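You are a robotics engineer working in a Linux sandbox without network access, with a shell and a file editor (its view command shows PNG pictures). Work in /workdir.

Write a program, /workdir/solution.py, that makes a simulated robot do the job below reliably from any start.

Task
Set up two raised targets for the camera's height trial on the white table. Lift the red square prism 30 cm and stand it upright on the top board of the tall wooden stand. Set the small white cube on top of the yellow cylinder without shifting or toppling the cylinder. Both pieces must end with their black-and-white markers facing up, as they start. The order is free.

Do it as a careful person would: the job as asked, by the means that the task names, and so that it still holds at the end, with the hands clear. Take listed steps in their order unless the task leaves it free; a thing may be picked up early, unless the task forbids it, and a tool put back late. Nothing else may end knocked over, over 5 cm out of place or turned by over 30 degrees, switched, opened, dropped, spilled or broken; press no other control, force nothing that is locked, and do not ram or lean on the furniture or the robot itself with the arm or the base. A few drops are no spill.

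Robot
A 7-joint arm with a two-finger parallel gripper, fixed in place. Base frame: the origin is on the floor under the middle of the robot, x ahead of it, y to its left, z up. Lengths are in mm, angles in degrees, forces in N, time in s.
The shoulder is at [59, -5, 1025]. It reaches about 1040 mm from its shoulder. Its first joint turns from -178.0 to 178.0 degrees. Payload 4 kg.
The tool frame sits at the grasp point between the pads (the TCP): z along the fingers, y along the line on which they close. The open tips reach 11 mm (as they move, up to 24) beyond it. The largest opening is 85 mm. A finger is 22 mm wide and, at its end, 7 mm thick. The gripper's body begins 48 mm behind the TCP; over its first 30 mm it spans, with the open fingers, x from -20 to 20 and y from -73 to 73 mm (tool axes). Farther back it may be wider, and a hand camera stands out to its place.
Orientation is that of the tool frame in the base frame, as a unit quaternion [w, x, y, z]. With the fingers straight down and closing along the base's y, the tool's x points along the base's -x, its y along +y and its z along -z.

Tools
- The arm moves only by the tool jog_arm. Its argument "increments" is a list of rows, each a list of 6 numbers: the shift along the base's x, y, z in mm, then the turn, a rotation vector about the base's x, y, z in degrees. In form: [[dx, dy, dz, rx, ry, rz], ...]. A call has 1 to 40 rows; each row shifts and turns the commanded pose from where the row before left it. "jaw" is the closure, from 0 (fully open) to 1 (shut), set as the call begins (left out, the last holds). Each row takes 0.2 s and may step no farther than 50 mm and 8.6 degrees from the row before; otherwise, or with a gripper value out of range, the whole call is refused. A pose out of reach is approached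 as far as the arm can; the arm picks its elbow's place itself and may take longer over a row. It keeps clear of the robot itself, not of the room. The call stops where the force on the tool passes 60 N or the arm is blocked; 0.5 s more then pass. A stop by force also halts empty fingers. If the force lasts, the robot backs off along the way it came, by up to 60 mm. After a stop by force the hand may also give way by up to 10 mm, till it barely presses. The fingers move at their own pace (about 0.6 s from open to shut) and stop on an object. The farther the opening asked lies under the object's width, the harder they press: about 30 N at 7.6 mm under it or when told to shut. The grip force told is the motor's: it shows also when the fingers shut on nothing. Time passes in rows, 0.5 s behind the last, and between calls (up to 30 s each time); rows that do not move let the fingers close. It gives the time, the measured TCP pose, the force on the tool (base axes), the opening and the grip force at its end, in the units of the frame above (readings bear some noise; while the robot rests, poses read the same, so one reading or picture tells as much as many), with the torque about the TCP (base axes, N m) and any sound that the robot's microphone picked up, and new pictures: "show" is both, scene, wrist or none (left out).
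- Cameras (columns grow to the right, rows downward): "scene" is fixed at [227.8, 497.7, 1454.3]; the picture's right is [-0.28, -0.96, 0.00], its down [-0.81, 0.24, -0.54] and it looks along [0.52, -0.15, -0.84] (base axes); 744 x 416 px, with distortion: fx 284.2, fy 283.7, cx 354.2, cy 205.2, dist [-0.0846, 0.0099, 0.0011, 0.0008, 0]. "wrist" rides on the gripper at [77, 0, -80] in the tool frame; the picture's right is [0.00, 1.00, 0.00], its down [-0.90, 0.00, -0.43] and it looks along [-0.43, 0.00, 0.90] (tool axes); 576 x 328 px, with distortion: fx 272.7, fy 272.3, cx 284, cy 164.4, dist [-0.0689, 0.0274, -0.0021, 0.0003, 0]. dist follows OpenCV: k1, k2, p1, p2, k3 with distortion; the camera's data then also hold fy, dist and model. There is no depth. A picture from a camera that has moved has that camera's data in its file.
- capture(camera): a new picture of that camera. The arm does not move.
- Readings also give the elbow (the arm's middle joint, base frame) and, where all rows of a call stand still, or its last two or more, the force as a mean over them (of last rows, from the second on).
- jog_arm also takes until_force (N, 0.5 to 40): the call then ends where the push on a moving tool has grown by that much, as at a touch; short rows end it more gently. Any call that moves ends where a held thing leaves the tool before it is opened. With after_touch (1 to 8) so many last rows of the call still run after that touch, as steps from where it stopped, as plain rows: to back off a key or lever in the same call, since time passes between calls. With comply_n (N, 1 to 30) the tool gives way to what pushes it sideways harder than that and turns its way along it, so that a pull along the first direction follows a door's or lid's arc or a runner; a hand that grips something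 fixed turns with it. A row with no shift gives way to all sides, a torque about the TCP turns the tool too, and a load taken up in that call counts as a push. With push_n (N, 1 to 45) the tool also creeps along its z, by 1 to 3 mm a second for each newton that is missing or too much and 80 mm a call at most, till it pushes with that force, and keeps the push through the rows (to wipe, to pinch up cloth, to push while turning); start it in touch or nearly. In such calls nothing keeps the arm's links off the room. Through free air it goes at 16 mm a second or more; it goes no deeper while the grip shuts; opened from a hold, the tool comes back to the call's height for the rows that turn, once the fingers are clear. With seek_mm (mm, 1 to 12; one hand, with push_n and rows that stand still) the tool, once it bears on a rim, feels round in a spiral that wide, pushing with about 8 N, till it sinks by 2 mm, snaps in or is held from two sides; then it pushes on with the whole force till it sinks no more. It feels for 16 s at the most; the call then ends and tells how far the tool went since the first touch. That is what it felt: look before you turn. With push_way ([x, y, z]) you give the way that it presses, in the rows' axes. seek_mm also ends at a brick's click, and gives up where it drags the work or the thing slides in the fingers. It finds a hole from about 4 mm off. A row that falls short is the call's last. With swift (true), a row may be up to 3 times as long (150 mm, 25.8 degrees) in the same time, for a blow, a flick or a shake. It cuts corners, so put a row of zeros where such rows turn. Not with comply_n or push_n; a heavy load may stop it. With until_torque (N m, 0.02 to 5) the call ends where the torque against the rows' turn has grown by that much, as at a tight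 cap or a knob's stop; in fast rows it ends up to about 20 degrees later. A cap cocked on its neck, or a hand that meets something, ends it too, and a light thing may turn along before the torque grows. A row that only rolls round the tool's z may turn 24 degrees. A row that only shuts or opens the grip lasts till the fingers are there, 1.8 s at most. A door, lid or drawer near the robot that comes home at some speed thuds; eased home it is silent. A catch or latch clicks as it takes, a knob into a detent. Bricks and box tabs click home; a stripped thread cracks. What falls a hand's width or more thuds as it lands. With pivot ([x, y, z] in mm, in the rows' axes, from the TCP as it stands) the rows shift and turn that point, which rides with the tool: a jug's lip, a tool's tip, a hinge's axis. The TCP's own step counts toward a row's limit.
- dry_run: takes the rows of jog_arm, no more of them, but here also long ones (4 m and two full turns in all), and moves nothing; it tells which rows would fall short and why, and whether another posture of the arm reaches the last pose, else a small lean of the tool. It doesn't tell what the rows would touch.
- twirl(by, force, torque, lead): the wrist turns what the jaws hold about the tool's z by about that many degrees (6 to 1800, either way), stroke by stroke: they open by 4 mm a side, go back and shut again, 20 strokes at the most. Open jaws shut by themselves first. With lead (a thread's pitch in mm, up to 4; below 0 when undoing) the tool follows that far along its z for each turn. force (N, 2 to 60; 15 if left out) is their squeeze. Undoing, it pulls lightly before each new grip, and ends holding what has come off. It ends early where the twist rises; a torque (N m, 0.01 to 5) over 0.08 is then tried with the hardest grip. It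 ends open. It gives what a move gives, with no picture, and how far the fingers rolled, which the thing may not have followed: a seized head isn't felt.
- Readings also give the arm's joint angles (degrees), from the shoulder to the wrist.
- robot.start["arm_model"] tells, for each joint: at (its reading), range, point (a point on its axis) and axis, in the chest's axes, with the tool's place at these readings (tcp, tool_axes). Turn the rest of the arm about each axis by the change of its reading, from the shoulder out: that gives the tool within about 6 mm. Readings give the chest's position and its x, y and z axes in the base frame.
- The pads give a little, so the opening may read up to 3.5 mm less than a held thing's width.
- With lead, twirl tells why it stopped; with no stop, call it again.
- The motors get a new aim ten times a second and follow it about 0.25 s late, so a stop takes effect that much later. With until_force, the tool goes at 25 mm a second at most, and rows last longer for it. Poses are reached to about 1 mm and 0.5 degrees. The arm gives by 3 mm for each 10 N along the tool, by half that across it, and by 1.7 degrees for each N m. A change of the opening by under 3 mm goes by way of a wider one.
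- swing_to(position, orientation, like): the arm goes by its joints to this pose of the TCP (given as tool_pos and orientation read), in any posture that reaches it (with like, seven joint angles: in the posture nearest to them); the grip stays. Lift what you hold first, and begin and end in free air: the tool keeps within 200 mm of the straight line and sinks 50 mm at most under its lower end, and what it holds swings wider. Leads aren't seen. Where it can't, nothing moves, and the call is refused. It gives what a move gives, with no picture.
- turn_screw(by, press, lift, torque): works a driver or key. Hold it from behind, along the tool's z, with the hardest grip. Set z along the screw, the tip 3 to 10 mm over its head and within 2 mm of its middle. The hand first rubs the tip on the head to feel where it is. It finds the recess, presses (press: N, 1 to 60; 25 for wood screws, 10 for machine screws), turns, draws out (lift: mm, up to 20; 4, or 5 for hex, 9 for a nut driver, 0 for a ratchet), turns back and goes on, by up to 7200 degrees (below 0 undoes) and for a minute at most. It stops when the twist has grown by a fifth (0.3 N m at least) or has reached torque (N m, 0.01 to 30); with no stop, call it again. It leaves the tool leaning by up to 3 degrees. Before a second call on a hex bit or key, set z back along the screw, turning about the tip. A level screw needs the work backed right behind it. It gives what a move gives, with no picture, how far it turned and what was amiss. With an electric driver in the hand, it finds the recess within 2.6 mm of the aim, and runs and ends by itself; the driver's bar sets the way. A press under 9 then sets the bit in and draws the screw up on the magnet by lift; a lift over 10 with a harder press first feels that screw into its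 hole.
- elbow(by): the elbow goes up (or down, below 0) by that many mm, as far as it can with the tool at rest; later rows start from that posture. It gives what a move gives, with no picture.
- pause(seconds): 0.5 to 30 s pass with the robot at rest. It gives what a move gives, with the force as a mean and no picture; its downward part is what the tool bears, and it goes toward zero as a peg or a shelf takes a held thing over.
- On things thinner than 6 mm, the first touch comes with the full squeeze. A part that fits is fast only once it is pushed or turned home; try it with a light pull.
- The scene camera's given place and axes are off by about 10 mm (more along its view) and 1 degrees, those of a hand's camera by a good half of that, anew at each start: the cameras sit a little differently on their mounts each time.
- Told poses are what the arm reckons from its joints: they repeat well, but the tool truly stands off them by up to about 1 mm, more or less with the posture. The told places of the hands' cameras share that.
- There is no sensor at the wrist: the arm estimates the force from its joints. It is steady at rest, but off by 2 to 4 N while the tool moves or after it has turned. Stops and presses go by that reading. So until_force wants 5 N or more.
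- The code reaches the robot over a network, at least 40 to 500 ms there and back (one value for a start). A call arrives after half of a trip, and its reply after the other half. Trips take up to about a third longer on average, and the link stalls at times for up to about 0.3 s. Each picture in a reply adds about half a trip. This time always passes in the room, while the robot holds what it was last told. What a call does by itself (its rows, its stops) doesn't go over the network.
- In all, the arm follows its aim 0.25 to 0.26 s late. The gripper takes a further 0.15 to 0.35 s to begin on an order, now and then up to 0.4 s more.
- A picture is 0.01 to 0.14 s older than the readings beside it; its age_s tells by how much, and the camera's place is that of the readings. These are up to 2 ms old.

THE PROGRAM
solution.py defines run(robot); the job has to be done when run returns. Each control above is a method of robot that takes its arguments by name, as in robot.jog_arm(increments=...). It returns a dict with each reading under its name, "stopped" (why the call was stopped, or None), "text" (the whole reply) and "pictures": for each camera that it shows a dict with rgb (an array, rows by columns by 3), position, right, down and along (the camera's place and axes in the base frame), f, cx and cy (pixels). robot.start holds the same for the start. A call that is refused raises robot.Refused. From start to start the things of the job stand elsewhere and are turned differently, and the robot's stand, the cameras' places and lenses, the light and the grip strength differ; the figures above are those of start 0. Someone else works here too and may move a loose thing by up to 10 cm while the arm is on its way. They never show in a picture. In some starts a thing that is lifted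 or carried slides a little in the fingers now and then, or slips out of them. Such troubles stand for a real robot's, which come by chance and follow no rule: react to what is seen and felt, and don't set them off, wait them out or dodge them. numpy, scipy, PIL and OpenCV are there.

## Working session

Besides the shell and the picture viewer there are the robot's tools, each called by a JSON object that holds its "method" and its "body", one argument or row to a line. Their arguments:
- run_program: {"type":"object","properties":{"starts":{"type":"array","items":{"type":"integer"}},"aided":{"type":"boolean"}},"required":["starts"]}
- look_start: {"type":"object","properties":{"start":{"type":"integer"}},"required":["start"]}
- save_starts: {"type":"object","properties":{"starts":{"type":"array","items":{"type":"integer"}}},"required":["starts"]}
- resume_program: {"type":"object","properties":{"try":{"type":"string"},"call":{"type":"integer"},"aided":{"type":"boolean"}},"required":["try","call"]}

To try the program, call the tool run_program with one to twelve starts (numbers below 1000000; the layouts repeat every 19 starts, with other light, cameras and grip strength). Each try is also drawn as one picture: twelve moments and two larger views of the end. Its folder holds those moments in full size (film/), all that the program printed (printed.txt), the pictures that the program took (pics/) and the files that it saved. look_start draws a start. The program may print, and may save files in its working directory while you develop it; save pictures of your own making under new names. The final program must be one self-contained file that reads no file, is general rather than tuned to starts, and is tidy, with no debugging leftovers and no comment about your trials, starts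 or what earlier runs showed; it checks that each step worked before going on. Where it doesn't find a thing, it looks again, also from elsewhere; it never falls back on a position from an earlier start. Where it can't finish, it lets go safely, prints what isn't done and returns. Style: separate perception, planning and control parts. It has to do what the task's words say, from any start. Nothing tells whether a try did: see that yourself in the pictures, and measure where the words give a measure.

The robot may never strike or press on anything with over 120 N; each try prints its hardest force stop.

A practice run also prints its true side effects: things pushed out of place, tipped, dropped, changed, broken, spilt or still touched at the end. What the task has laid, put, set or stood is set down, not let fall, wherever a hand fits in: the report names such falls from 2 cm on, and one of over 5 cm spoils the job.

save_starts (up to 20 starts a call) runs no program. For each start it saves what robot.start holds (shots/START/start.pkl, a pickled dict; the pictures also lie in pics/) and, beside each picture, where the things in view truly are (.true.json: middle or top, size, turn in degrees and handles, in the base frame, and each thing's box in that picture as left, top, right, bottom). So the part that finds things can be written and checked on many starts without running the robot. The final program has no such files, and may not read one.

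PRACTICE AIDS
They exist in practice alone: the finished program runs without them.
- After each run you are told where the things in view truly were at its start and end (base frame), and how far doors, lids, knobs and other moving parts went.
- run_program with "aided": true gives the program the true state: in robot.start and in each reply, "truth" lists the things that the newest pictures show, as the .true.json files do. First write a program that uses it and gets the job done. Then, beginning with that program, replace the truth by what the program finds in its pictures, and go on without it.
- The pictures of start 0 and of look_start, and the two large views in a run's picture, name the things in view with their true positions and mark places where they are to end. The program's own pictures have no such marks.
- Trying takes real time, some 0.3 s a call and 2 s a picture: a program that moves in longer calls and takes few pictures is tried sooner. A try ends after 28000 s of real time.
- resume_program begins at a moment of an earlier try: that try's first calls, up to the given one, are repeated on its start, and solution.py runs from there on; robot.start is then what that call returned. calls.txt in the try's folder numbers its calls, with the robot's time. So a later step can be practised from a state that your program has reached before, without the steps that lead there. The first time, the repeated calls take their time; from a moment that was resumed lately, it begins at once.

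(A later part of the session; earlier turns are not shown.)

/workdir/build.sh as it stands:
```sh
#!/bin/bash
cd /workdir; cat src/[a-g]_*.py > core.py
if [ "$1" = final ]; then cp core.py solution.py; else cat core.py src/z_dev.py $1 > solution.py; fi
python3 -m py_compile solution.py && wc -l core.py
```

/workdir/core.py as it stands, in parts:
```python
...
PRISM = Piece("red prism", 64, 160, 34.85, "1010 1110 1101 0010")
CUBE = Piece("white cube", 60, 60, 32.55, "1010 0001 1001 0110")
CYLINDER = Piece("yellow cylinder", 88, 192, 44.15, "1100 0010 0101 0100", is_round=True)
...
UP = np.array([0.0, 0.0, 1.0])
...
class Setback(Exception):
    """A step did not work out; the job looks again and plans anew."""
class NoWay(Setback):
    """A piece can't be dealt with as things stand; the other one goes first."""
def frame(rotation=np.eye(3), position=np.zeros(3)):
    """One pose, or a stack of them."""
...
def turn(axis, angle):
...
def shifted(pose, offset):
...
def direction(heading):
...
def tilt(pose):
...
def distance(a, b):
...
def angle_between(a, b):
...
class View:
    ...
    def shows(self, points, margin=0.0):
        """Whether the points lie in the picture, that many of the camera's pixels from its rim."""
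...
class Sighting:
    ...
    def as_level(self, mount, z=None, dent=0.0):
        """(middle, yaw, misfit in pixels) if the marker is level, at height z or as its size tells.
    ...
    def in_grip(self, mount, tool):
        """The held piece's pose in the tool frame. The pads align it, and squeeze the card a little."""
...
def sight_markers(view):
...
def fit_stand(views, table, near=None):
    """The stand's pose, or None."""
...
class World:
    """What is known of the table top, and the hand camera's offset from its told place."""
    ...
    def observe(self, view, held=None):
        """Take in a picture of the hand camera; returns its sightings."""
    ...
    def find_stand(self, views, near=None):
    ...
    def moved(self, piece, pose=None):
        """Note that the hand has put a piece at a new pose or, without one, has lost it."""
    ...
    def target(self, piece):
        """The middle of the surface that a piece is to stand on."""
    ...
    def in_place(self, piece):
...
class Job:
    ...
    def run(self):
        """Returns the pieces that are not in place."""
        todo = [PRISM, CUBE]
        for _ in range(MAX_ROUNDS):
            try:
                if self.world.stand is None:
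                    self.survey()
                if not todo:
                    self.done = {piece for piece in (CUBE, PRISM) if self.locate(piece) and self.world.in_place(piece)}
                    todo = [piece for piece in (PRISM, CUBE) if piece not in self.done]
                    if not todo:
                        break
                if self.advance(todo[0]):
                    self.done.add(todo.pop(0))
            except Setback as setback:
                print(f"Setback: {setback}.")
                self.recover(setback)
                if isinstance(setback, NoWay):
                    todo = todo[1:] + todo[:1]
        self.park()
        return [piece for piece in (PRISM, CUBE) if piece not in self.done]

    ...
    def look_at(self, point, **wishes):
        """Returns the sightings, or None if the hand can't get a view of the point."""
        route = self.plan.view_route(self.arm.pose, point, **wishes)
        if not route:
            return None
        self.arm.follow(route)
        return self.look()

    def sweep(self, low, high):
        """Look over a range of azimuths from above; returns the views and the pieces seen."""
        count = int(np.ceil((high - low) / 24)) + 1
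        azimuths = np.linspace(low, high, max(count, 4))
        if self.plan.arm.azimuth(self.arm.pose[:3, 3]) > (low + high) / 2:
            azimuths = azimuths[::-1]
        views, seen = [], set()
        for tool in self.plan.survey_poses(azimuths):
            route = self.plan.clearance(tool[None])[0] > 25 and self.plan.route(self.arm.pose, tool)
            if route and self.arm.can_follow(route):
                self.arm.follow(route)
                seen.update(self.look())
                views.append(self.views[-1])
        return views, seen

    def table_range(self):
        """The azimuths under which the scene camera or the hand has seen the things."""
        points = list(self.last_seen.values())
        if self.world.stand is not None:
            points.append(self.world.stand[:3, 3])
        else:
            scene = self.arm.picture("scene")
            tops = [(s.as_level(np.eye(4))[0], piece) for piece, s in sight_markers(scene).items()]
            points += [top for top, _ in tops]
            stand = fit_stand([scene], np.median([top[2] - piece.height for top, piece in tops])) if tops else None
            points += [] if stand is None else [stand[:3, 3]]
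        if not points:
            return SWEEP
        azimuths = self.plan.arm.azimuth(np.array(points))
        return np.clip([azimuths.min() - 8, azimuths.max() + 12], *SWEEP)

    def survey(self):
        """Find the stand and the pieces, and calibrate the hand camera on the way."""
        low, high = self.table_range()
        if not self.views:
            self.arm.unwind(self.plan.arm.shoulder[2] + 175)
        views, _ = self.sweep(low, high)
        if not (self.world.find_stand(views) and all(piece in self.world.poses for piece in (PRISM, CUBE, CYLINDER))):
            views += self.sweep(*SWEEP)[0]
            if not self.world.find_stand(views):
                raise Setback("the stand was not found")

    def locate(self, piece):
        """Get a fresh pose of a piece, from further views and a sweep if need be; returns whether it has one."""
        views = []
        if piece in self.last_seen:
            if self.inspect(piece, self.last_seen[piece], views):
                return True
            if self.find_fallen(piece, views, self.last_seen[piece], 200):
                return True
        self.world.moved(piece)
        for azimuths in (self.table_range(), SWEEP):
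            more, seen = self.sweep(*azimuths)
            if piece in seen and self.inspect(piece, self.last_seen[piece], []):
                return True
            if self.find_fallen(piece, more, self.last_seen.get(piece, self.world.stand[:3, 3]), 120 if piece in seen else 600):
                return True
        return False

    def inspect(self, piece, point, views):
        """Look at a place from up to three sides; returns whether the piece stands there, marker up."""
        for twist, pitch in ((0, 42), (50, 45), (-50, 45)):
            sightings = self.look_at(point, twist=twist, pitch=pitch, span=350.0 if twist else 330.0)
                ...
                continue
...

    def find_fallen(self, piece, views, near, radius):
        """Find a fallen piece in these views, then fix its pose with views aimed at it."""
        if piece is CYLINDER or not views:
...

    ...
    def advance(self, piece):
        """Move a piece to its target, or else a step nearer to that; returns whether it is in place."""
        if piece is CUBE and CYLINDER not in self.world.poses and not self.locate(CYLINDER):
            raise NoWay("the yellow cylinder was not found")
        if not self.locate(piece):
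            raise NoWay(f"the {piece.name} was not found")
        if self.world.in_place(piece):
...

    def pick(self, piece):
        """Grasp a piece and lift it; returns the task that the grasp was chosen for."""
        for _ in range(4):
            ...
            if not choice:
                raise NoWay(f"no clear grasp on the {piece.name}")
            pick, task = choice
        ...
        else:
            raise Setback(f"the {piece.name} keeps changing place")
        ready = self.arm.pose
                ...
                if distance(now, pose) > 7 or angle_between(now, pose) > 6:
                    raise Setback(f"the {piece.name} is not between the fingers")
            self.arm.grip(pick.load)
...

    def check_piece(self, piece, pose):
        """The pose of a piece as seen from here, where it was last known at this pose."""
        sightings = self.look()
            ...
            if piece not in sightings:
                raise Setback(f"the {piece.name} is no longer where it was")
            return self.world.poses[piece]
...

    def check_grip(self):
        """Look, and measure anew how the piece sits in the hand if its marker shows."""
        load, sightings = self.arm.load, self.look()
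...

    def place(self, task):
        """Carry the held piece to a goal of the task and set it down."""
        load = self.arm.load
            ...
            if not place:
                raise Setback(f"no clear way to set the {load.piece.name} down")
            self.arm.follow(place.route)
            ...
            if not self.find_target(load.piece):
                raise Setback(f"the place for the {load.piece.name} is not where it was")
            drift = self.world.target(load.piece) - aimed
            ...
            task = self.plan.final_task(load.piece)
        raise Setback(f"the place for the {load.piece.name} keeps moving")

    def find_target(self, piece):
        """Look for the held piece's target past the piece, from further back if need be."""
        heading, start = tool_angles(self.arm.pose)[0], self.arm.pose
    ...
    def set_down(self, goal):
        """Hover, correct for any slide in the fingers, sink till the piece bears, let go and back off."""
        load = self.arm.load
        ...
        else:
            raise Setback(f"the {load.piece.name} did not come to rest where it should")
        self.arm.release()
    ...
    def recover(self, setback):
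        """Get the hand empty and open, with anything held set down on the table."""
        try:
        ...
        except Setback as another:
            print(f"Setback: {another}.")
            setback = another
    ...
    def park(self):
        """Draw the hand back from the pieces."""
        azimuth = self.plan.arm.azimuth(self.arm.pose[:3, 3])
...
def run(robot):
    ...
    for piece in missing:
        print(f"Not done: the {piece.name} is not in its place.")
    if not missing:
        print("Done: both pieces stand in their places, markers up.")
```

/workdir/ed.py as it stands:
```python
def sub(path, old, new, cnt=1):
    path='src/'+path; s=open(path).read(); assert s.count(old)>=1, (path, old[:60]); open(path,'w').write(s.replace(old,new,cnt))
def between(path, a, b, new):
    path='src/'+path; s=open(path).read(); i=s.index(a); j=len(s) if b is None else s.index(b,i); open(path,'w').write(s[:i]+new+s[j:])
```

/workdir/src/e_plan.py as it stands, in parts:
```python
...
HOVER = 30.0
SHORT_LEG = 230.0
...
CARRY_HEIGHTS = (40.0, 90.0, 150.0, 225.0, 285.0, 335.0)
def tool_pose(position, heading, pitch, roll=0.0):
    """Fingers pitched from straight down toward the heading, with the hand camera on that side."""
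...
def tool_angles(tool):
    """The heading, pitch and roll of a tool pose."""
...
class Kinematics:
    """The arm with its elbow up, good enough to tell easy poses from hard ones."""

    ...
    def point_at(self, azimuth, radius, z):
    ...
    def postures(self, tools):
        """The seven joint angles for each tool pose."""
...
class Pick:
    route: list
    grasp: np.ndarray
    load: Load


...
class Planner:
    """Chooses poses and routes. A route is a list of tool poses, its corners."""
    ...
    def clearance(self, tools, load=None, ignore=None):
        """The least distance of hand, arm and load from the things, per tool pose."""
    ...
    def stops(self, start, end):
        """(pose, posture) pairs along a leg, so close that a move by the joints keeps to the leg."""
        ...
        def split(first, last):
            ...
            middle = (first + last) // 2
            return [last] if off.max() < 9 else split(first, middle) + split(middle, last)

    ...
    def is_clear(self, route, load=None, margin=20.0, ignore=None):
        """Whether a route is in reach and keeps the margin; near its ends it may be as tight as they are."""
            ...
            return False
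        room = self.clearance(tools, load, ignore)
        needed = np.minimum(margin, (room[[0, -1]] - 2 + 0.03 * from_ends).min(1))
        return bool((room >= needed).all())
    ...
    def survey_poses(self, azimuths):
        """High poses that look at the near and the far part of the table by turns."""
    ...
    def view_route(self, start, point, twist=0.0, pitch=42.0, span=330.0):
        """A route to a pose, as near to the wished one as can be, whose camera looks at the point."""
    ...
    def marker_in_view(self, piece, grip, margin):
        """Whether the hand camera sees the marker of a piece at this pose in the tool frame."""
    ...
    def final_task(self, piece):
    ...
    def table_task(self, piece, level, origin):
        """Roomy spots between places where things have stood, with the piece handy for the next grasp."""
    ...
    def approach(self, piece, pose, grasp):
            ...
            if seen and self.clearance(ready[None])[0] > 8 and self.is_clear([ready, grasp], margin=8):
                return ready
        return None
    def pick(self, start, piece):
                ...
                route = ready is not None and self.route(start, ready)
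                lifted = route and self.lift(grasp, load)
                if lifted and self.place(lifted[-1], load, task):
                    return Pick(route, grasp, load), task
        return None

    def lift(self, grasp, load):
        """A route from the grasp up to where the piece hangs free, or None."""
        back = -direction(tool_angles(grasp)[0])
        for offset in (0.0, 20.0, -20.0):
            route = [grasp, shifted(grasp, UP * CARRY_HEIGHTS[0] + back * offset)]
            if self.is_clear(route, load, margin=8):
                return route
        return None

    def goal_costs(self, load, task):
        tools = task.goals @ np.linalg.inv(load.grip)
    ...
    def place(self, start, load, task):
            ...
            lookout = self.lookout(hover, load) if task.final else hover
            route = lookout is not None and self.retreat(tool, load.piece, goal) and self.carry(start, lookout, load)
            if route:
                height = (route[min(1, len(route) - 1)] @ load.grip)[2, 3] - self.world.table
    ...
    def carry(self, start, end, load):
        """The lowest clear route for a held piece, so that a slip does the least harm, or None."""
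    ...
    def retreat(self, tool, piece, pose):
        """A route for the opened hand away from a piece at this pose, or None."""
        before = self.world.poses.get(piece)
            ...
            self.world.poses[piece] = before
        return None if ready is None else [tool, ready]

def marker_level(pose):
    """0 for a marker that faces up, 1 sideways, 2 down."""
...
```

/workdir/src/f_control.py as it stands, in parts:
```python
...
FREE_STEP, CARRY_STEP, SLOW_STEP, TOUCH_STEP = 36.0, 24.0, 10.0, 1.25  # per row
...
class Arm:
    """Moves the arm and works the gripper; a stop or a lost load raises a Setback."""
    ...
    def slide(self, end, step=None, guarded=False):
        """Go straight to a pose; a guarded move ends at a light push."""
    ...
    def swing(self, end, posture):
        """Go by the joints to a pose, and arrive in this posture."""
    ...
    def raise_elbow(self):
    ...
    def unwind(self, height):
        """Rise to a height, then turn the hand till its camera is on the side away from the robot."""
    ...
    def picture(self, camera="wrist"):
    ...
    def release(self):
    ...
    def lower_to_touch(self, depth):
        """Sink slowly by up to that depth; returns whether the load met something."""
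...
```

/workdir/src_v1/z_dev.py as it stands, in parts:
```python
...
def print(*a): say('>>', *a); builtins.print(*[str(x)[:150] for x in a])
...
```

```bash
cd /workdir && cat > src/g_job.py <<'E'
# ======================================================================================
# The job
# ======================================================================================

MAX_ROUNDS = 24
SWEEP = (-80.0, 92.0)


class Job:
    def __init__(self, robot):
        self.arm = Arm(robot)
        self.world = World()
        self.plan = Planner(self.world, robot.start)
        self.views = []
        self.last_seen = {}
        self.done = set()

    def run(self):
        """Returns the pieces that are not in place."""
        todo, setbacks = [PRISM, CUBE], 0
        for _ in range(MAX_ROUNDS):
            try:
                if self.world.stand is None:
                    self.survey()
                todo = todo or self.review()
                if not todo:
                    break
                if self.advance(todo[0]):
                    self.done.add(todo.pop(0))
            except Setback as setback:
                print(f"Setback: {setback}.")
                self.recover(setback)
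                setbacks += 1
                if isinstance(setback, NoWay) or setbacks % 5 == 0:
                    todo = todo[1:] + todo[:1]
        self.park()
        return [piece for piece in (PRISM, CUBE) if piece not in self.done]

    def review(self):
        """Look at both pieces once more; returns those that are not in place after all."""
        self.done = {piece for piece in (CUBE, PRISM) if self.locate(piece) and self.world.in_place(piece)}
        return [piece for piece in (PRISM, CUBE) if piece not in self.done]

    def go(self, route):
        """Follow a route from the present pose, with the elbow kept up as the planner expects."""
        for end in route[1:]:
            start = self.arm.pose
            if distance(start, end) < SHORT_LEG and angle_between(start, end) < 8:
                self.arm.slide(end, guarded=bool(self.arm.load) and end[2, 3] < start[2, 3] - 10)
                continue
            posture = self.plan.arm.postures(start[None])[0]
            if abs(self.arm.posture[2] - posture[2]) > 30:
                self.arm.raise_elbow()
                self.arm.swing(start, posture)
            for stop in self.plan.stops(start, end):
                self.arm.swing(*stop)

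    # ---- looking

    def look(self):
        view = self.arm.picture()
        sightings = self.world.observe(view, held=self.arm.load and self.arm.load.piece)
        self.last_seen.update({piece: pose[:3, 3] for piece, pose in self.world.poses.items()})
        self.views = self.views[-11:] + [view]
        return sightings

    def look_at(self, point, **wishes):
        """Returns the sightings, or None if the hand can't get a view of the point."""
        route = self.plan.view_route(self.arm.pose, point, **wishes)
        if not route:
            return None
        self.go(route)
        return self.look()

    def sweep(self, low, high):
        """Look over a range of azimuths from above; returns the views and the pieces seen."""
        count = int(np.ceil((high - low) / 24)) + 1
        azimuths = np.linspace(low, high, max(count, 4))
        if self.plan.arm.azimuth(self.arm.pose[:3, 3]) > (low + high) / 2:
            azimuths = azimuths[::-1]
        views, seen = [], set()
        for tool in self.plan.survey_poses(azimuths):
            route = self.plan.clearance(tool[None])[0] > 25 and self.plan.route(self.arm.pose, tool)
            if route:
                self.go(route)
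                seen.update(self.look())
                views.append(self.views[-1])
        return views, seen

    def table_range(self):
        """The azimuths under which the scene camera or the hand has seen the things."""
        points = list(self.last_seen.values())
        if self.world.stand is not None:
            points.append(self.world.stand[:3, 3])
        else:
            scene = self.arm.picture("scene")
            tops = [(s.as_level(np.eye(4))[0], piece) for piece, s in sight_markers(scene).items()]
            points += [top for top, _ in tops]
            stand = fit_stand([scene], np.median([top[2] - piece.height for top, piece in tops])) if tops else None
            points += [] if stand is None else [stand[:3, 3]]
        if not points:
            return SWEEP
        azimuths = self.plan.arm.azimuth(np.array(points))
        return np.clip([azimuths.min() - 8, azimuths.max() + 12], *SWEEP)

    def survey(self):
        """Find the stand and the pieces, and calibrate the hand camera on the way."""
        low, high = self.table_range()
        if not self.views:
            self.arm.unwind(self.plan.arm.shoulder[2] + 175)
        views, _ = self.sweep(low, high)
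        if not (self.world.find_stand(views) and all(piece in self.world.poses for piece in (PRISM, CUBE, CYLINDER))):
            views += self.sweep(*SWEEP)[0]
            if not self.world.find_stand(views):
                raise Setback("the stand was not found")

    def locate(self, piece):
        """Get a fresh pose of a piece, from further views and a sweep if need be; returns whether it has one."""
        views = []
        if piece in self.last_seen:
            if self.inspect(piece, self.last_seen[piece], views):
                return True
            if self.find_fallen(piece, views, self.last_seen[piece], 200):
                return True
        self.world.moved(piece)
        for azimuths in (self.table_range(), SWEEP):
            more, seen = self.sweep(*azimuths)
            if piece in seen and self.inspect(piece, self.last_seen[piece], []):
                return True
            near = self.last_seen.get(piece, self.world.stand[:3, 3])
            if self.find_fallen(piece, more, near, 120 if piece in seen else 600):
                return True
        return False

    def inspect(self, piece, point, views):
        """Look at a place from up to three sides; returns whether the piece stands there, marker up."""
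        for twist, pitch in ((0, 42), (50, 45), (-50, 45)):
            sightings = self.look_at(point, twist=twist, pitch=pitch, span=350.0 if twist else 330.0)
            if sightings is None:
                continue
            views.append(self.views[-1])
            if piece in sightings:
                point = self.world.poses[piece][:3, 3]
                if tilt(self.world.poses[piece]) < (1 if twist == 0 else 25) and sightings[piece].pixels > 17:
                    return True
        return False

    def find_fallen(self, piece, views, near, radius):
        """Find a fallen piece in these views, then fix its pose with views aimed at it."""
        if piece is CYLINDER or not views:
            return False
        if piece in self.world.poses and marker_level(self.world.poses[piece]) == 1:
            near = self.world.poses[piece][:3, 3]
        if not self.world.find_fallen(piece, views, near, radius):
            return False
        point = self.last_seen[piece] = self.world.poses[piece][:3, 3]
        closer = []
        for twist, pitch in ((-45, 30), (0, 20), (45, 30)):
            if self.look_at(point, twist=twist, pitch=pitch, span=290.0) is not None:
                closer.append(self.views[-1])
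        return self.world.find_fallen(piece, views[-3:] + closer, point, 30)

    # ---- moving one piece

    def advance(self, piece):
        """Move a piece to its target, or else a step nearer to that; returns whether it is in place."""
        if piece is CUBE and CYLINDER not in self.world.poses and not self.locate(CYLINDER):
            raise NoWay("the yellow cylinder was not found")
        if not self.locate(piece):
            raise NoWay(f"the {piece.name} was not found")
        if self.world.in_place(piece):
            return True
        self.place(self.pick(piece))
        return piece in self.look() and self.world.in_place(piece)

    def pick(self, piece):
        """Grasp a piece and lift it; returns the task that the grasp was chosen for."""
        for _ in range(4):
            planned = self.world.poses[piece]
            choice = self.plan.pick(self.arm.pose, piece)
            if not choice:
                raise NoWay(f"no clear grasp on the {piece.name}")
            pick, task = choice
            self.go(pick.route)
            pose = self.check_piece(piece, planned)
            grasp = pose @ np.linalg.inv(pick.load.grip)
            unchanged = distance(pose, planned) < 8 and angle_between(pose, planned) < 6
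            if unchanged and self.plan.clearance(grasp[None], ignore=piece)[0] > 2:
                break
        else:
            raise Setback(f"the {piece.name} keeps changing place")
        ready = self.arm.pose
        try:
            self.arm.slide(grasp, SLOW_STEP, guarded=True)
            if self.plan.marker_in_view(piece, pick.load.grip, 14):
                now = self.check_piece(piece, pose)
                if distance(now, pose) > 7 or angle_between(now, pose) > 6:
                    raise Setback(f"the {piece.name} is not between the fingers")
            self.arm.grip(pick.load)
        except Setback:
            self.arm.slide(ready, SLOW_STEP)
            raise
        self.world.open_tracks.pop(piece, None)
        self.arm.slide(self.plan.lift(grasp, pick.load), SLOW_STEP)
        return task

    def check_piece(self, piece, pose):
        """The pose of a piece as seen from here, where it was last known at this pose."""
        sightings = self.look()
        if marker_level(pose) == 0:
            if piece not in sightings:
                raise Setback(f"the {piece.name} is no longer where it was")
            return self.world.poses[piece]
        self.world.poses[piece] = pose
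        fit = prism_fit if piece is PRISM else cube_fit
        if piece not in sightings and fit(self.views[-1], pose[None], 8.0)[0] < 0.15:
            raise Setback(f"the {piece.name} is no longer where it was")
        return pose

    def check_grip(self):
        """Look, and measure anew how the piece sits in the hand if its marker shows."""
        load, sightings = self.arm.load, self.look()
        if load.piece in sightings:
            before, grip = load.grip, sightings[load.piece].in_grip(self.world.mount, self.arm.pose)
            twins = [grip @ frame(turn("z", yaw)) for yaw in range(0, 360, 90)]
            load.grip = min(twins, key=lambda twin: angle_between(twin, before))
            if angle_between(load.grip, before) > 20:
                raise Setback(f"the {load.piece.name} has turned in the fingers")
        return sightings

    def place(self, task):
        """Carry the held piece to a goal of the task and set it down."""
        load = self.arm.load
        for _ in range(6):
            self.check_grip()
            place, planned = self.plan.place(self.arm.pose, load, task), load.grip
            if not place:
                raise Setback(f"no clear way to set the {load.piece.name} down")
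            self.go(place.route)
            if not task.final:
                return self.set_down(place.goal)
            aimed = self.world.target(load.piece)
            if not self.find_target(load.piece):
                raise Setback(f"the place for the {load.piece.name} is not where it was")
            drift = self.world.target(load.piece) - aimed
            if np.linalg.norm(drift) < 20 and distance(load.grip, planned) < 20:
                return self.set_down(shifted(place.goal, drift))
            task = self.plan.final_task(load.piece)
        raise Setback(f"the place for the {load.piece.name} keeps moving")

    def find_target(self, piece):
        """Look for the held piece's target past the piece, from further back if need be."""
        heading, start = tool_angles(self.arm.pose)[0], self.arm.pose
        for offset in (None, UP * 70 - 70 * direction(heading), UP * 70 + 110 * direction(heading + 120),
                       UP * 70 + 110 * direction(heading - 120)):
            if offset is not None:
                route = [self.arm.pose, shifted(start, offset)]
                if not self.plan.is_clear(route, self.arm.load):
                    continue
                self.go(route)
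            sightings = self.check_grip()
            if piece is PRISM and self.world.find_stand(self.views[-1:], self.world.target(piece)):
                return True
            if piece is CUBE and CYLINDER in sightings and tilt(self.world.poses[CYLINDER]) < 1:
                return True
        return False

    def set_down(self, goal):
        """Hover, correct for any slide in the fingers, sink till the piece bears, let go and back off."""
        load = self.arm.load

        def tool_at(height):
            return shifted(goal @ np.linalg.inv(load.grip), UP * height)

        self.arm.slide(shifted(self.arm.pose, UP * max(tool_at(HOVER)[2, 3] - self.arm.pose[2, 3], 0)), SLOW_STEP)
        self.arm.slide(tool_at(HOVER), 18.0)
        for _ in range(3):
            seen = load.piece in self.check_grip()
            self.arm.slide(tool_at(16.0 if seen else HOVER), SLOW_STEP, guarded=True)
            touched = self.arm.lower_to_touch(24.0 if seen else HOVER + 16)
            if touched and self.bears(goal):
                break
            self.arm.slide(shifted(self.arm.pose, UP * HOVER), SLOW_STEP)
        else:
            raise Setback(f"the {load.piece.name} did not come to rest where it should")
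        rest = frame(goal[:3, :3], np.append((self.arm.pose @ load.grip)[:2, 3], goal[2, 3]))
        self.arm.release()
        self.world.moved(load.piece, rest)
        self.last_seen[load.piece] = rest[:3, 3]
        self.back_off(load.piece, rest)

    def bears(self, goal):
        """Whether the held piece rests at its goal: by its marker, or else by a second touch."""
        load, first_touch = self.arm.load, self.arm.pose
        if load.piece in self.check_grip():
            now = self.arm.pose @ load.grip
            return now[2, 3] - goal[2, 3] < 4 and distance(now, goal) < 12 and angle_between(now, goal) < 8
        return self.arm.lower_to_touch(8.0) and distance(self.arm.pose, first_touch) < 3

    def back_off(self, piece, pose):
        """Draw the open hand away from a piece."""
        tool = self.arm.pose
        ready = self.plan.retreat(tool, piece, pose)
        self.arm.slide(shifted(tool, -70 * tool[:3, 2]) if ready is None else ready, 14.0)

    # ---- getting out of trouble

    def recover(self, setback):
        """Get the hand empty and open, with anything held set down on the table."""
        for way_out in (self.put_aside, self.put_aside, self.put_straight_down):
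            if self.arm.load and not isinstance(setback, Dropped):
                try:
                    way_out()
                except Setback as another:
                    print(f"Setback: {another}.")
                    setback = another
        if self.arm.load:
            self.let_go()

    def put_aside(self):
        load = self.arm.load
        self.arm.slide(shifted(self.arm.pose, UP * HOVER), SLOW_STEP)
        pose = self.arm.pose @ load.grip
        self.place(self.plan.table_task(load.piece, marker_level(pose), pose))

    def put_straight_down(self):
        self.arm.lower_to_touch(self.arm.pose[2, 3] - self.world.table)
        piece, pose = self.arm.load.piece, self.arm.pose @ self.arm.load.grip
        self.let_go()
        self.back_off(piece, pose)

    def let_go(self):
        """Open the hand; the piece is to be looked for on the table below."""
        piece, pose = self.arm.load.piece, self.arm.pose @ self.arm.load.grip
        self.arm.release()
        self.world.moved(piece)
        self.last_seen[piece] = np.append(pose[:2, 3], self.world.table + piece.width / 2)

    def park(self):
        """Draw the hand back from the pieces."""
        azimuth = self.plan.arm.azimuth(self.arm.pose[:3, 3])
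        tool = tool_pose(self.plan.arm.point_at(azimuth, 340, self.plan.arm.shoulder[2] + 230), azimuth, 24.0)
        route = self.plan.clearance(tool[None])[0] > 50 and self.plan.route(self.arm.pose, tool)
        try:
            self.go(route or [])
        except Setback as setback:
            print(f"Setback: {setback}.")


def run(robot):
    missing = Job(robot).run()
    for piece in missing:
        print(f"Not done: the {piece.name} is not in its place.")
    if not missing:
        print("Done: both pieces stand in their places, markers up.")
E
python3 - <<'E'
from ed import *
sub('e_plan.py','off.max() < 9','off.max() < 12')
sub('e_plan.py','''        room = self.clearance(tools, load, ignore)
        needed''','''        if np.abs(np.diff(self.arm.postures(tools), axis=0)).max() > 20:
            return False
        room = self.clearance(tools, load, ignore)
        needed''')
between('e_plan.py','    def lift(self','    def goal_costs','''    def lift(self, grasp, load):
        """The pose above a grasp at which the piece hangs free: straight up, unless a slant is clearer."""
        back = -direction(tool_angles(grasp)[0])
        poses = [shifted(grasp, UP * CARRY_HEIGHTS[0] + back * offset) for offset in (0.0, 20.0, -20.0)]
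        return next((pose for pose in poses if self.is_clear([grasp, pose], load, margin=8)), None)

''')
sub('e_plan.py','''                lifted = route and self.lift(grasp, load)
                if lifted and self.place(lifted[-1], load, task):
                    return Pick(route, grasp, load), task''','''                lifted = self.lift(grasp, load) if route else None
                if lifted is not None and self.place(lifted, load, task):
                    return Pick(route, load, lifted[:3, 3] - grasp[:3, 3]), task''')
sub('e_plan.py','''    route: list
    grasp: np.ndarray
    load: Load
''','''    route: list
    load: Load
    lift: np.ndarray
''')
sub('g_job.py','self.arm.slide(self.plan.lift(grasp, pick.load), SLOW_STEP)','self.arm.slide(shifted(grasp, pick.lift), SLOW_STEP)')
sub('e_plan.py','''"""The pose above a grasp at which the piece hangs free: straight up, unless a slant is clearer."""''','''"""The pose above a grasp at which the piece hangs free, or None."""''')
sub('e_plan.py','''            route = lookout is not None and self.retreat(tool, load.piece, goal) and self.carry(start, lookout, load)
''','''            usable = lookout is not None and self.retreat(tool, load.piece, goal) is not None
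            route = usable and self.carry(start, lookout, load)
''')
sub('e_plan.py','''"""A route for the opened hand away from a piece at this pose, or None."""''','''"""The pose to which the opened hand can draw back from a piece at this pose, or None."""''')
sub('e_plan.py','return None if ready is None else [tool, ready]','return ready')
sub('e_plan.py','''    """The arm with its elbow up, good enough to tell easy poses from hard ones."""''','''    """The arm with its elbow up."""''')
E
./build.sh; python3 t9.py; cat t6.py
```

```text
1622 core.py
[[  4.    4.    4.    2.    1.    4.    4.    3.    3.    2.    2.    2.    4.    7.    6.    4.    2.    4.    2.    4.    4.    3.    4.    8.    2.    8.    1.    4.    7.    2.    2.    4.
    4.    6.    4.    3.    2.    7.    6.    2.    6.    2.    3.    3.    2.    2.    4.    4.    4.    5.    4.    4.    8.    3.    8.    4.    6.    2.   12.    3. ]
 [  1.8   4.    2.5   1.    3.3   2.6   2.7   2.7   5.3   3.9   5.2   1.3   2.1   5.2   7.6   2.1   2.7   2.1   3.9   5.9   2.4   7.2   3.8   2.2   2.9   5.1   6.    4.    4.2   1.6   5.4   5.7
    4.5  38.2   2.9   2.1   1.4   3.5   4.    4.8   3.3   6.6   1.9   6.5   5.1   2.4   3.7   3.2   4.1   2.2   2.2   3.6   4.3   3.7   2.7   3.1   4.9   2.9   4.8   4.6]
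 [148.9 266.6 239.3 188.2  77.2 132.2 583.9 196.  374.1 155.8 383.3 390.1 571.1 187.3 260.  216.2 464.8 315.3 258.9 556.2 540.3 110.9 186.5 502.8 384.8 565.4 490.8 434.3 571.9 331.1 276.8 189.7
  368.8 247.5 185.8 669.2 142.6 327.6 373.  283.8 327.5 169.9 581.7 255.7 255.5 179.6 382.  277.  250.4 214.1 557.  302.2 362.8 469.1 474.5 273.6 353.9 314.6 583.9 541.8]]
import pickle,json,time,sys
from core import *
np.set_printoptions(suppress=True,precision=0,linewidth=200)
NM={'red square prism':PRISM,'white marker cube':CUBE,'yellow cylinder':CYLINDER}
def setup(i):
    s=pickle.load(open(f'shots/{i}/start.pkl','rb')); T={t['name']:t for t in json.load(open(f'shots/{i}/pics/000_scene.true.json'))['things']}
    W=World(); W.table=800.
    for n,p in NM.items(): W.poses[p]=upright(np.array(T[n]['centre']),T[n]['yaw'])
    t=T['top of the tall wooden stand']; W.stand=upright(np.array(t['top']),t['yaw'])
    g=sight_markers(View(s['pictures']['scene'])).get(GREEN)
    if g: W.poses[GREEN]=upright(g.as_level(np.eye(4),940)[0]-UP*70,0)
    W.table_points=[p[:2,3] for p in W.poses.values()]+list(apply(W.stand,np.column_stack([SQUARE*80,np.zeros(4)]))[:,:2])
    P=Planner(W,s,lambda r:True); return s,W,P
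if __name__=='__main__':
  for i in map(int,sys.argv[1:]) if sys.argv[1:] else range(19):
    s,W,P=setup(i); cur=P.survey_poses([50])[0]
    for piece in (PRISM,CUBE):
        t0=time.time(); r=P.view_route(cur,W.poses[piece][:3,3]); 
        if not r: print(i,piece.name,'NO VIEW'); continue
        cur=r[-1]; c=P.pick(cur,piece)
        if not c: print(i,piece.name,'NO PICK'); continue
        pk,task=c; lf=P.lift(pk.grasp,pk.load); pl=P.place(lf[-1],pk.load,task); tool=pl.goal@np.linalg.inv(pk.load.grip)
        h,p,_=tool_angles(pk.grasp); h2=tool_angles(tool)[0]
        print(i,piece.name[0],'final' if task.final else 'STAGE',f'tw {wrap(h-P.arm.azimuth(pk.grasp[:3,3])):.0f} pitch {p:.0f} off',pk.grasp[:3,3]-W.poses[piece][:3,3],f'room {P.clearance(pk.grasp[None],ignore=piece)[0]:.0f} vis {P.marker_in_view(piece,pk.load.grip,20)} tw2 {wrap(h2-P.arm.azimuth(tool[:3,3])):.0f}',len(r),len(pk.route),np.array([x[2,3] for x in pl.route]),f'{time.time()-t0:.1f}s')
        W.poses[piece]=pl.goal; cur=P.retreat(tool,piece,pl.goal)[-1]
    for piece in (CUBE,PRISM):
        r=P.view_route(cur,W.poses[piece][:3,3]); 
        if not r: print('   NO FINAL VIEW',piece.name)
        else: cur=r[-1]
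```

{"method": "run_program", "body": {
  "starts": [0,2,4],
  "aided": true
}}

```text
start 0: the program ran to its end; ended at 148 s after 92 calls; force stops 0; side effects: none; picture: runs/007_start0/film.png
truly, at the start (base frame, mm): red square prism middle [337.0, 433.0, 880.0], turned 34.0 degrees; top of the tall wooden stand top [641.0, 349.0, 1100.0], turned -45.0 degrees; white marker cube middle [364.0, 694.0, 830.0], turned 30.0 degrees; yellow cylinder middle [477.0, 639.0, 896.0], turned 40.0 degrees; upper clamp knob middle [802.0, -111.0, 1109.0], turned to 0.0 degrees (shut 0.0, open 180.0)
truly, at the end (base frame, mm): red square prism middle [639.0, 346.0, 1180.0], turned -30.0 degrees; top of the tall wooden stand top [641.0, 349.0, 1100.0], turned -45.0 degrees; white marker cube middle [476.0, 639.0, 1022.0], turned 30.0 degrees; yellow cylinder middle [477.0, 639.0, 896.0], turned 40.0 degrees
truly, parts that move: upper clamp knob turns from 0 (shut) to 180 (open) degrees: 0 at the start, 0 to 0 on the way, 0 at the end
Done: both pieces stand in their places, markers up.
cpu 18

start 2: the program ran to its end; ended at 839 s after 432 calls; force stops 0; side effects: none; picture: runs/007_start2/film.png
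truly, at the start (base frame, mm): red square prism middle [156.0, 379.0, 880.0], turned -173.0 degrees; top of the tall wooden stand top [540.0, 309.0, 1100.0], turned -45.0 degrees; white marker cube middle [40.0, 597.0, 830.0], turned 3.0 degrees; yellow cylinder middle [331.0, 615.0, 896.0], turned -130.0 degrees; upper clamp knob middle [696.0, -146.0, 1109.0], turned to 0.0 degrees (shut 0.0, open 180.0); tall wooden stand middle [540.0, 309.0, 950.0], turned -45.0 degrees
truly, at the end (base frame, mm): red square prism middle [542.0, 310.0, 1180.0], turned 90.0 degrees; top of the tall wooden stand top [540.0, 309.0, 1100.0], turned -45.0 degrees; white marker cube middle [331.0, 616.0, 1022.0], turned -70.0 degrees; yellow cylinder middle [331.0, 615.0, 896.0], turned -130.0 degrees; tall wooden stand middle [540.0, 309.0, 950.0], turned -45.0 degrees
truly, parts that move: upper clamp knob turns from 0 (shut) to 180 (open) degrees: 0 at the start, 0 to 0 on the way, 0 at the end
Setback: the arm fell short of its aim.
Setback: the red prism left the fingers.
Setback: the red prism left the fingers.
Setback: the red prism left the fingers.
Setback: the red prism is no longer where it was.
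Setback: the red prism left the fingers.
Setback: the red prism left the fingers.
Setback: the red prism left the fingers.
Done: both pieces stand in their places, markers up.
cpu 99

start 4: the program ran to its end; ended at 165 s after 98 calls; force stops 0; side effects: none; picture: runs/007_start4/film.png
truly, at the start (base frame, mm): red square prism middle [225.0, 532.0, 880.0], turned 15.0 degrees; top of the tall wooden stand top [673.0, 348.0, 1100.0], turned -45.0 degrees; white marker cube middle [377.0, 771.0, 830.0], turned -176.0 degrees; yellow cylinder middle [487.0, 634.0, 896.0], turned -45.0 degrees
truly, at the end (base frame, mm): red square prism middle [671.0, 348.0, 1180.0], turned -50.0 degrees; top of the tall wooden stand top [673.0, 348.0, 1100.0], turned -45.0 degrees; white marker cube middle [487.0, 635.0, 1022.0], turned -180.0 degrees; yellow cylinder middle [487.0, 634.0, 896.0], turned -45.0 degrees
Done: both pieces stand in their places, markers up.
cpu 19
```

```bash
cd /workdir && grep -v "   look" runs/007_start2/log.txt | cut -c1-200 | head -75
```

```text
2 3.5  run/survey [ 373.3   13.8 1200.2] [180.  -0.   0.] [  72   28  117   79  -27  112 -142] 85.3 0.0 [0.0, -1.5, 0.6]  
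3 7.8  run/survey [ 373.4   13.5 1199.9] [-37.  -0.   0.] [104   3 108  79  -3 102 -33] 85.3 0.0 [-2.5, -5.4, 3.9]  
4 9.0 elbow sweep/go [ 373.3   14.  1199.9] [-38.  -0.  -0.] [104   3 108  79  -3 102 -33] 85.3 0.1 [-2.8, -5.1, 4.2]  
5 14.9 swing_to sweep/go [ 373.1   13.4 1199.8] [-37.  -0.  -0.] [ 32   0  31  78   0 102 -39] 85.3 0.1 [-2.4, -4.0, 2.6]  
6 17.2 swing_to sweep/go [ 397.2   57.4 1217.4] [-25.  11.  -0.] [ 21  -2   4  78   8  95 -40] 85.3 0.1 [-3.2, -6.7, 2.7]  
7 18.8 swing_to sweep/go [ 424.2  106.6 1237.4] [-10.  25.  -0.] [ 26  -5  -2  81  15  84 -37] 85.3 0.1 [-3.3, -5.9, 3.3]  
8 20.4 swing_to sweep/go [ 447.5  149.6 1254.9] [ 3. 37.  0.] [ 32  -8  -2  87  19  70 -32] 85.3 0.1 [-3.6, -6.1, 3.2]  
9 21.9 swing_to sweep/go [ 460.9  174.6 1265.3] [10. 43. -0.] [ 33 -10  -1  90  19  60 -28] 85.3 0.1 [-4.7, -7.5, 1.5]  
10 23.5 swing_to sweep/go [ 474.2  199.2 1274.8] [18. 50. -0.] [ 35 -12   1  95  17  49 -22] 85.3 0.1 [-2.5, -6.1, 2.6]  
12 25.8 swing_to sweep/go [ 435.8  221.4 1269.7] [27. 43. -0.] [ 33 -12   0  91   5  58  -7] 85.3 0.1 [-3.7, -6.7, 2.9]  
13 27.2 swing_to sweep/go [ 397.7  244.1 1265.1] [36. 37.  0.] [ 36 -10   1  87  -1  66   1] 85.3 0.0 [-2.5, -7.2, 1.7]  
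14 29.0 swing_to sweep/go [ 321.6  289.4 1254.9] [55. 24. -0.] [41 -4 -3 77 -5 84 11] 85.3 0.1 [-2.8, -6.3, 3.9]  
16 31.7 swing_to sweep/go [ 269.7  361.  1264.9] [58. 37. -0.] [ 58 -10  -2  86   1  67  -2] 85.3 0.0 [-1.8, -6.4, 2.7]  
17 33.6 swing_to sweep/go [ 218.2  432.3 1274.9] [62. 50. -0.] [ 78 -12   0  95  17  49 -22] 85.3 0.1 [-3.4, -7.8, 2.9]  
19 36.1 swing_to sweep/go [ 175.6  421.5 1270.4] [71. 44. -0.] [ 82 -12   3  91   7  57  -9] 85.3 0.1 [-3.6, -5.7, 3.8]  
20 38.0  sweep/go [ 131.9  410.7 1265.1] [81. 37. -0.] [ 91 -10   9  87   3  67  -2] 85.3 0.0 [-1.3, -5.6, 3.0]  
21 42.0  sweep/go [  56.4  392.7 1255.1] [98. 26. -0.] [150 -12  47  80  10  82  -2] 85.3 0.0 [-2.6, -3.1, 1.9]  
>> Setback: the arm fell short of its aim.
23 45.2 elbow sweep/go [  56.6  392.8 1255.3] [98. 26. -0.] [150 -12  47  80  10  82  -2] 85.3 0.0 [-2.2, -2.5, 2.1]  
24 46.5  sweep/go [  56.6  392.8 1255.3] [98. 26. -0.] [150 -12  47  80  10  82  -2] 85.3 0.1 [-2.1, -2.8, 2.4]  
25 51.1 swing_to sweep/go [ 193.9  366.2 1254.7] [78. 24.  0.] [70 -5  4 77 -4 84 11] 85.3 0.0 [-4.1, -5.1, 2.2]  
27 53.7 swing_to sweep/go [ 281.8  353.7 1264.9] [59. 37.  0.] [ 56 -10   0  86  -2  67   2] 85.3 0.1 [-2.9, -5.1, 2.0]  
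28 55.1 swing_to sweep/go [ 325.6  346.2 1269.1] [49. 44.  0.] [ 52 -12  -2  91   3  57  -6] 85.3 0.0 [-3.6, -5.3, 3.3]  
29 56.8 swing_to sweep/go [ 369.4  340.4 1274.4] [40. 50. -0.] [ 54 -12  -2  95  16  49 -21] 85.3 0.1 [-3.8, -5.5, 3.2]  
31 59.4 swing_to sweep/go [ 390.9  254.4 1264.5] [37. 37. -0.] [ 39 -10   1  87   1  66  -2] 85.3 0.1 [-3.6, -5.9, 4.0]  
32 61.3 swing_to sweep/go [ 411.8  168.5 1254.8] [34. 24.  0.] [22 -5  0 77 -5 84 12] 85.3 0.0 [-3.3, -4.4, 4.3]  
34 66.5 swing_to look_at/go [ 283.9  268.4 1175.8] [54. 28. -0.] [ 46 -15  -1 102  -4  65   8] 85.3 0.0 [-1.7, -5.0, 3.8]  
35 68.7 swing_to look_at/go [ 135.1  299.1 1091.4] [76. 32.  0.] [ 74 -23  -1 124  -1  47   2] 85.3 0.0 [-1.6, -5.3, 2.4]  
37 73.1 swing_to pick/go [ 148.4  319.4 1048.1] [87. 28. -0.] [ 64 -14  -1 125 -15  43  30] 85.3 0.2 [-3.3, -4.2, 4.1]  
38 75.1 swing_to pick/go [ 161.7  339.7 1005.8] [98. 25.  0.] [ 62  -4   2 124 -23  42  52] 85.3 0.1 [-3.5, -4.4, 1.2]  
40 79.8  advance/pick [157.4 373.  931. ] [97. 25. -0.] [ 64   8  -1 129 -31  25  58] 85.3 0.0 [2.5, 0.2, 2.1]  
42 83.2  advance/pick [157.4 372.9 931.5] [97. 25. -0.] [ 64   7  -1 129 -31  25  58] 69.1 22.5 [1.3, 0.6, 6.3]  
43 85.0  advance/pick [157.4 372.9 931.5] [97. 25. -0.] [ 64   7  -1 129 -31  25  58] 69.7 14.8 [1.8, 0.6, 6.5]  
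44 86.6  advance/pick [157.  373.2 971.1] [97. 25.  0.] [ 64   3   0 126 -25  33  52] 69.7 14.5 [0.1, 0.7, -0.1]  
      TRUTH red square prism [156. 381. 919.] -173.0 1
46 91.0 swing_to place/go [449.2 150.  971.2] [60. 25. -0.] [  6  10   0 117 -31  42  75] 69.1 14.7 [0.1, 0.2, 1.2]  
      TRUTH red square prism [453. 156. 920.] 150.0 0
47 92.5 swing_to place/go [ 449.3  150.1 1040.8] [60. 25. -0.] [  7   5   1 108 -25  54  66] 64.8 0.0 [1.2, -0.6, 2.7]  
      TRUTH red square prism [454. 157. 880.] 150.0 0
>> Setback: the red prism left the fingers.
48 94.1  recover/let_go [ 449.4  149.9 1040.6] [60. 25. -0.] [  7   5   1 108 -25  54  67] 84.8 0.0 [0.7, -0.2, 2.5]  
49 96.2 swing_to look_at/go [ 412.4  137.8 1043.8] [41. 29.  0.] [  8  -6  -1 120 -21  43  44] 84.8 0.1 [1.2, -0.7, 3.2]  
50 98.1 swing_to look_at/go [ 394.2  131.8 1044.9] [31. 30. -0.] [ 13 -11   0 125 -14  38  27] 84.8 0.2 [-0.2, -1.2, 1.0]  
51 100.4 swing_to look_at/go [ 375.2  124.9 1045.6] [22. 32. -0.] [ 20 -16  -1 129  -1  35   1] 84.8 0.1 [1.5, 0.5, 2.0]  
53 105.3 swing_to pick/go [ 385.7  137.7 1036.8] [ 9. 34. -0.] [ 33 -12  -2 129  25  34 -42] 84.8 0.1 [2.6, -1.2, 3.4]  
54 108.0 swing_to pick/go [ 396.4  150.4 1026.7] [-3. 36. -0.] [ 41  -6  -4 128  41  40 -76] 84.8 0.2 [0.2, -1.8, 3.1]  
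55 110.1 swing_to pick/go [ 407.   164.4 1018.1] [-15.  38.  -0.] [ 44   2  -9 123  48  50 -98] 84.8 0.1 [1.1, 0.3, 1.7]  
56 111.8 swing_to pick/go [ 419.3  178.9 1006.4] [-30.  40.  -0.] [  53   12   -4  116   49   60 -114] 84.8 0.3 [-0.6, -1.1, 1.7]  
58 116.5  advance/pick [447.4 160.8 932.9] [-30.  40.  -0.] [  53   20    3  122   58   47 -125] 84.8 0.0 [0.1, 0.6, 0.4]  
60 119.3  advance/pick [447.3 161.  933.2] [-30.  40.  -0.] [  53   20    3  122   58   47 -125] 63.7 1.6 [0.4, 0.6, 0.2]  
61 121.3  advance/pick [447.2 161.1 933.3] [-30.  40.  -0.] [  53   20    3  122   58   47 -125] 62.9 8.2 [0.6, 0.8, 0.4]  
62 123.2  advance/pick [447.1 161.2 933.4] [-30.  40.  -0.] [  53   20    3  122   58   47 -125] 62.4 14.1 [0.3, 0.4, 2.8]  
63 124.8  advance/pick [448.4 160.2 972.5] [-30.  40.   0.] [  52   16    2  119   53   52 -116] 62.4 14.0 [-0.8, 1.3, -0.1]  
      TRUTH red square prism [454. 156. 901.] 149.0 3
65 126.7  place/go [448.4 159.8 993.4] [-30.  40.   0.] [  51   14    2  117   51   54 -112] 62.4 14.0 [0.9, 0.4, -1.5]  
      TRUTH red square prism [454. 156. 922.] 149.0 3
66 128.5  place/go [360.9 233.5 991.8] [-25.  42.   0.] [  65   15   -6  117   49   64 -125] 62.4 0.1 [1.7, 1.7, 0.5]  
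      TRUTH red square prism [324. 250. 885.] 155.0 32
>> Setback: the red prism left the fingers.
67 129.8  recover/let_go [361.2 233.1 992. ] [-25.  42.   0.] [  65   14   -6  117   49   64 -125] 85.3 0.0 [1.7, 0.6, 0.3]  
      TRUTH red square prism [266. 278. 832.] 74.0 90
68 131.5 swing_to look_at/go [ 346.5  219.7 1005.1] [-10.  40.   0.] [  62    4   -8  126   51   55 -112] 85.3 0.0 [1.8, 0.8, 1.5]  
69 133.5 swing_to look_at/go [ 331.9  206.7 1018. ] [ 5. 37.  0.] [ 66  -7   1 131  47  46 -92] 85.3 0.1 [0.6, 2.3, 1.3]  
70 135.2 swing_to look_at/go [ 324.7  199.8 1025.1] [12. 36. -0.] [ 63 -12   1 133  42  42 -77] 85.3 0.2 [1.0, 1.2, -0.2]  
71 137.2 swing_to look_at/go [ 317.3  193.5 1031.4] [19. 35. -0.] [ 53 -16  -2 133  32  38 -57] 85.3 0.0 [1.0, -1.1, 1.0]  
72 139.4 swing_to look_at/go [ 310.2  187.4 1038.4] [27. 33. -0.] [ 47 -20  -1 133  18  36 -32] 85.3 0.1 [-0.6, -0.1, -1.2]  
73 142.0 swing_to look_at/go [ 300.9  178.7 1047.8] [37. 32. -0.] [ 36 -22   0 132   0  39   1] 85.3 0.1 [0.1, 1.2, -0.3]  
75 144.8 swing_to look_at/go [ 306.2  170.1 1046.9] [41. 33.  0.] [ 26 -23   0 132 -14  39  24] 85.3 0.0 [-0.2, 0.5, 0.3]  
76 147.4 swing_to look_at/go [ 315.7  157.4 1045.9] [49. 35.  0.] [ 11 -21   1 133 -31  44  57] 85.3 0.1 [1.4, 1.5, 1.0]  
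77 149.2 swing_to look_at/go [ 321.2  148.7 1045.8] [53. 36.  0.] [  2 -19   2 133 -38  49  74] 85.3 0.0 [0.3, 2.9, 0.6]  
78 151.2 swing_to look_at/go [ 329.6  136.1 1044.2] [60. 38. -0.] [ -8 -14   1 131 -43  56  93] 85.3 0.1 [1.7, 1.2, -0.9]  
79 153.2 swing_to look_at/go [ 344.5  115.1 1042.5] [72. 41. -0.] [-18  -4   2 127 -46  67 114] 85.3 0.1 [0.0, 0.4, -0.2]  
80 155.0 swing_to look_at/go [ 360.8   89.7 1041. ] [87. 45.  0.] [-24   8   0 117 -42  78 129] 85.3 0.1 [-0.5, 1.7, 0.2]  
82 157.1  look_at/go [ 361.3   90.1 1121.9] [87. 44. -0.] [-24   2   0 107 -41  90 118] 85.3 0.0 [-0.7, 2.1, -1.2]  
83 158.7 swing_to look_at/go [ 350.4  110.1 1122.4] [75. 43. -0.] [-23  -6  -1 114 -44  82 107] 85.3 0.0 [0.6, 1.5, 1.1]  
```

```bash
cd /workdir && cat > fr.py <<'E'
import pickle, cv2, numpy as np, sys
L=pickle.load(open(sys.argv[1]+'/log.pkl','rb')); cols=int(sys.argv[2]); ims=[]
for n in map(int,sys.argv[3:]):
    for m in range(n,len(L)):
        if L[m][2].get('pictures'):
            p=list(L[m][2]['pictures'].values())[0]
            ims.append(cv2.putText(cv2.resize(np.ascontiguousarray(p['rgb'][...,::-1]),(576,328)),str(m),(10,25),0,0.8,(0,255,0),2)); break
while len(ims)%cols: ims.append(ims[0]*0)
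cv2.imwrite('/tmp/a.png',np.vstack([np.hstack(ims[i:i+cols]) for i in range(0,len(ims),cols)]))
E
python3 fr.py runs/007_start2 3 41 45 52 59 64 74; python3 g.py runs/007_start* | cut -c1-700;  grep -A3 -B3 "left the fingers" runs/007_start2/log.txt | grep -v "   look"| cut -c1-170 | tail -32
```

```text
runs/007_start0 32:63.6/0.6 33:62.8/8.6 | 68:60.1/1.8 69:59.5/8.8 73:59.1/8.7 |
runs/007_start2 42:69.1/22.5 43:69.7/14.8 46:69.1/14.7 47:64.8/0.0 | 60:63.7/1.6 61:62.9/8.2 62:62.4/14.1 | 114:68.3/20.8 115:68.9/11.4 116:64.8/0.0 | 170:59.9/3.0 176:59.1/8.2 185:59.7/8.4 | 229:68.3/20.7 230:68.9/14.8 233:64.0/0.1 | 273:67.5/17.3 277:64.0/0.0 | 316:69.1/24.5 317:69.7/12.1 318:65.9/0.0 | 357:68.9/20.5 363:68.3/13.6 | 399:63.7/1.0 400:62.9/9.7 |
runs/007_start4 34:63.6/1.3 35:62.7/10.0 | 69:60.0/2.1 70:59.2/12.9 |
{'stopped', 'clock', 'chest position', 'orientation', "joints allow a turn about the tool's z of", 'taken', 'grasp_force', 'wrist_force', 'arm_model', 'chest axes', 'ft_torque', 'tool_pos', 'text', 'out of reach, approached as far as the arm can', 'stopped in row 17', 'elbow', 'finger_gap', 'joint angles', 'truth', 'mean force', 'stopped in row 20', 'pictures'}
      TRUTH red square prism [266. 278. 832.] 74.0 90
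68 131.5 swing_to look_at/go [ 346.5  219.7 1005.1] [-10.  40.   0.] [  62    4   -8  126   51   55 -112] 85.3 0.0 [1.8, 0.8, 1.5]  
--
114 232.7  advance/pick [266.8 278.7 833.6] [155. -18.  -0.] [ 71  26   2 124  31  34  59] 68.3 20.8 [-1.9, -0.8, 4.1]  
115 234.5  advance/pick [266.9 278.9 833.7] [155. -18.  -0.] [ 71  26   2 124  31  34  59] 68.9 11.4 [-1.5, -0.8, 4.5]  
116 235.8  advance/pick [267.  278.6 845.8] [155. -18.  -0.] [ 70  24   1 124  30  37  61] 64.8 0.0 [-0.5, -0.4, 0.7] stopped in row 3: the held thing left the tool; the 
>> Setback: the red prism left the fingers.
117 237.2  recover/let_go [266.9 278.6 845.9] [155. -18.  -0.] [ 70  24   1 124  30  37  61] 84.8 0.1 [-0.1, -1.0, 0.8]  
118 239.2 swing_to look_at/go [260.9 270.9 899.3] [129.  -8.  -0.] [ 60  17  -1 117  11  49  61] 84.8 0.1 [-2.0, 0.6, 1.6]  
119 240.7 swing_to look_at/go [255.1 262.7 953.2] [104.   1.  -0.] [ 54   9   2 116  -1  55  52] 84.8 0.0 [-2.9, -1.3, 1.6]  
--
233 468.8  place/go [237.6 336.2 934.4] [154. -18.   0.] [ 74  20  -2 108  22  58  65] 64.0 0.1 [-0.4, -0.9, 1.4]  
      TRUTH red square prism [238. 339. 832.] 91.0 90
>> Setback: the red prism left the fingers.
234 469.9  recover/let_go [238.6 336.2 934.2] [154. -18.  -0.] [ 74  20  -2 108  22  58  65] 85.3 0.0 [0.1, -1.7, 0.9]  
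235 471.7 swing_to look_at/go [229.1 317.5 961.1] [133.  -6.  -0.] [ 66  14  -1 107   7  61  62] 85.3 0.1 [-1.6, -1.1, 1.6]  
236 473.3 swing_to look_at/go [218.3 298.4 990.7] [108.   7.  -0.] [ 59   5   2 113  -6  58  54] 85.3 0.0 [-1.9, -1.8, 2.6]  
--
277 554.7  place/go [239.8 339.9 871.7] [155. -15.  -2.] [ 73  24  -1 115  22  43  64] 64.0 0.0 [1.1, -0.3, -0.7] stopped in row 1: the held thing left the tool; the comm
      TRUTH red square prism [240. 340. 832.] -147.0 90
>> Setback: the red prism left the fingers.
278 556.0  recover/let_go [239.7 339.8 871.6] [155. -15.  -2.] [ 73  24  -1 115  22  43  64] 85.3 0.1 [0.9, -0.5, -0.1]  
279 557.9 swing_to look_at/go [230.6 321.9 913.8] [133.  -3.  -2.] [ 64  17  -2 114   6  49  63] 85.3 0.0 [-0.1, -1.7, 1.2]  
280 559.6 swing_to look_at/go [220.  302.  959.8] [108.   9.  -1.] [ 56   6   0 118  -8  50  57] 85.3 0.1 [-0.3, -1.7, 1.0]  
--
317 635.3  advance/pick [241.8 341.2 832.9] [154. -18.  -0.] [ 77  31   1 114  26  41  58] 69.7 12.1 [0.6, -0.9, 1.4]  
318 636.6  advance/pick [241.7 341.8 847.1] [154. -18.  -0.] [ 76  29   0 114  26  44  59] 65.9 0.0 [0.8, -0.6, 1.9] stopped in row 3: the held thing left the tool; the c
      TRUTH red square prism [242. 341. 832.] 96.0 90
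>> Setback: the red prism left the fingers.
319 638.2  recover/let_go [241.6 341.6 846.8] [154. -18.  -0.] [ 76  29   0 114  26  44  59] 85.3 0.1 [0.8, -0.7, 0.7]  
320 640.2 swing_to look_at/go [231.8 324.3 895. ] [132.  -6.  -0.] [ 65  21  -2 112   9  50  59] 85.3 0.0 [-1.3, -1.6, 0.8]  
      TRUTH red square prism [240. 337. 832.] 94.0 90
```

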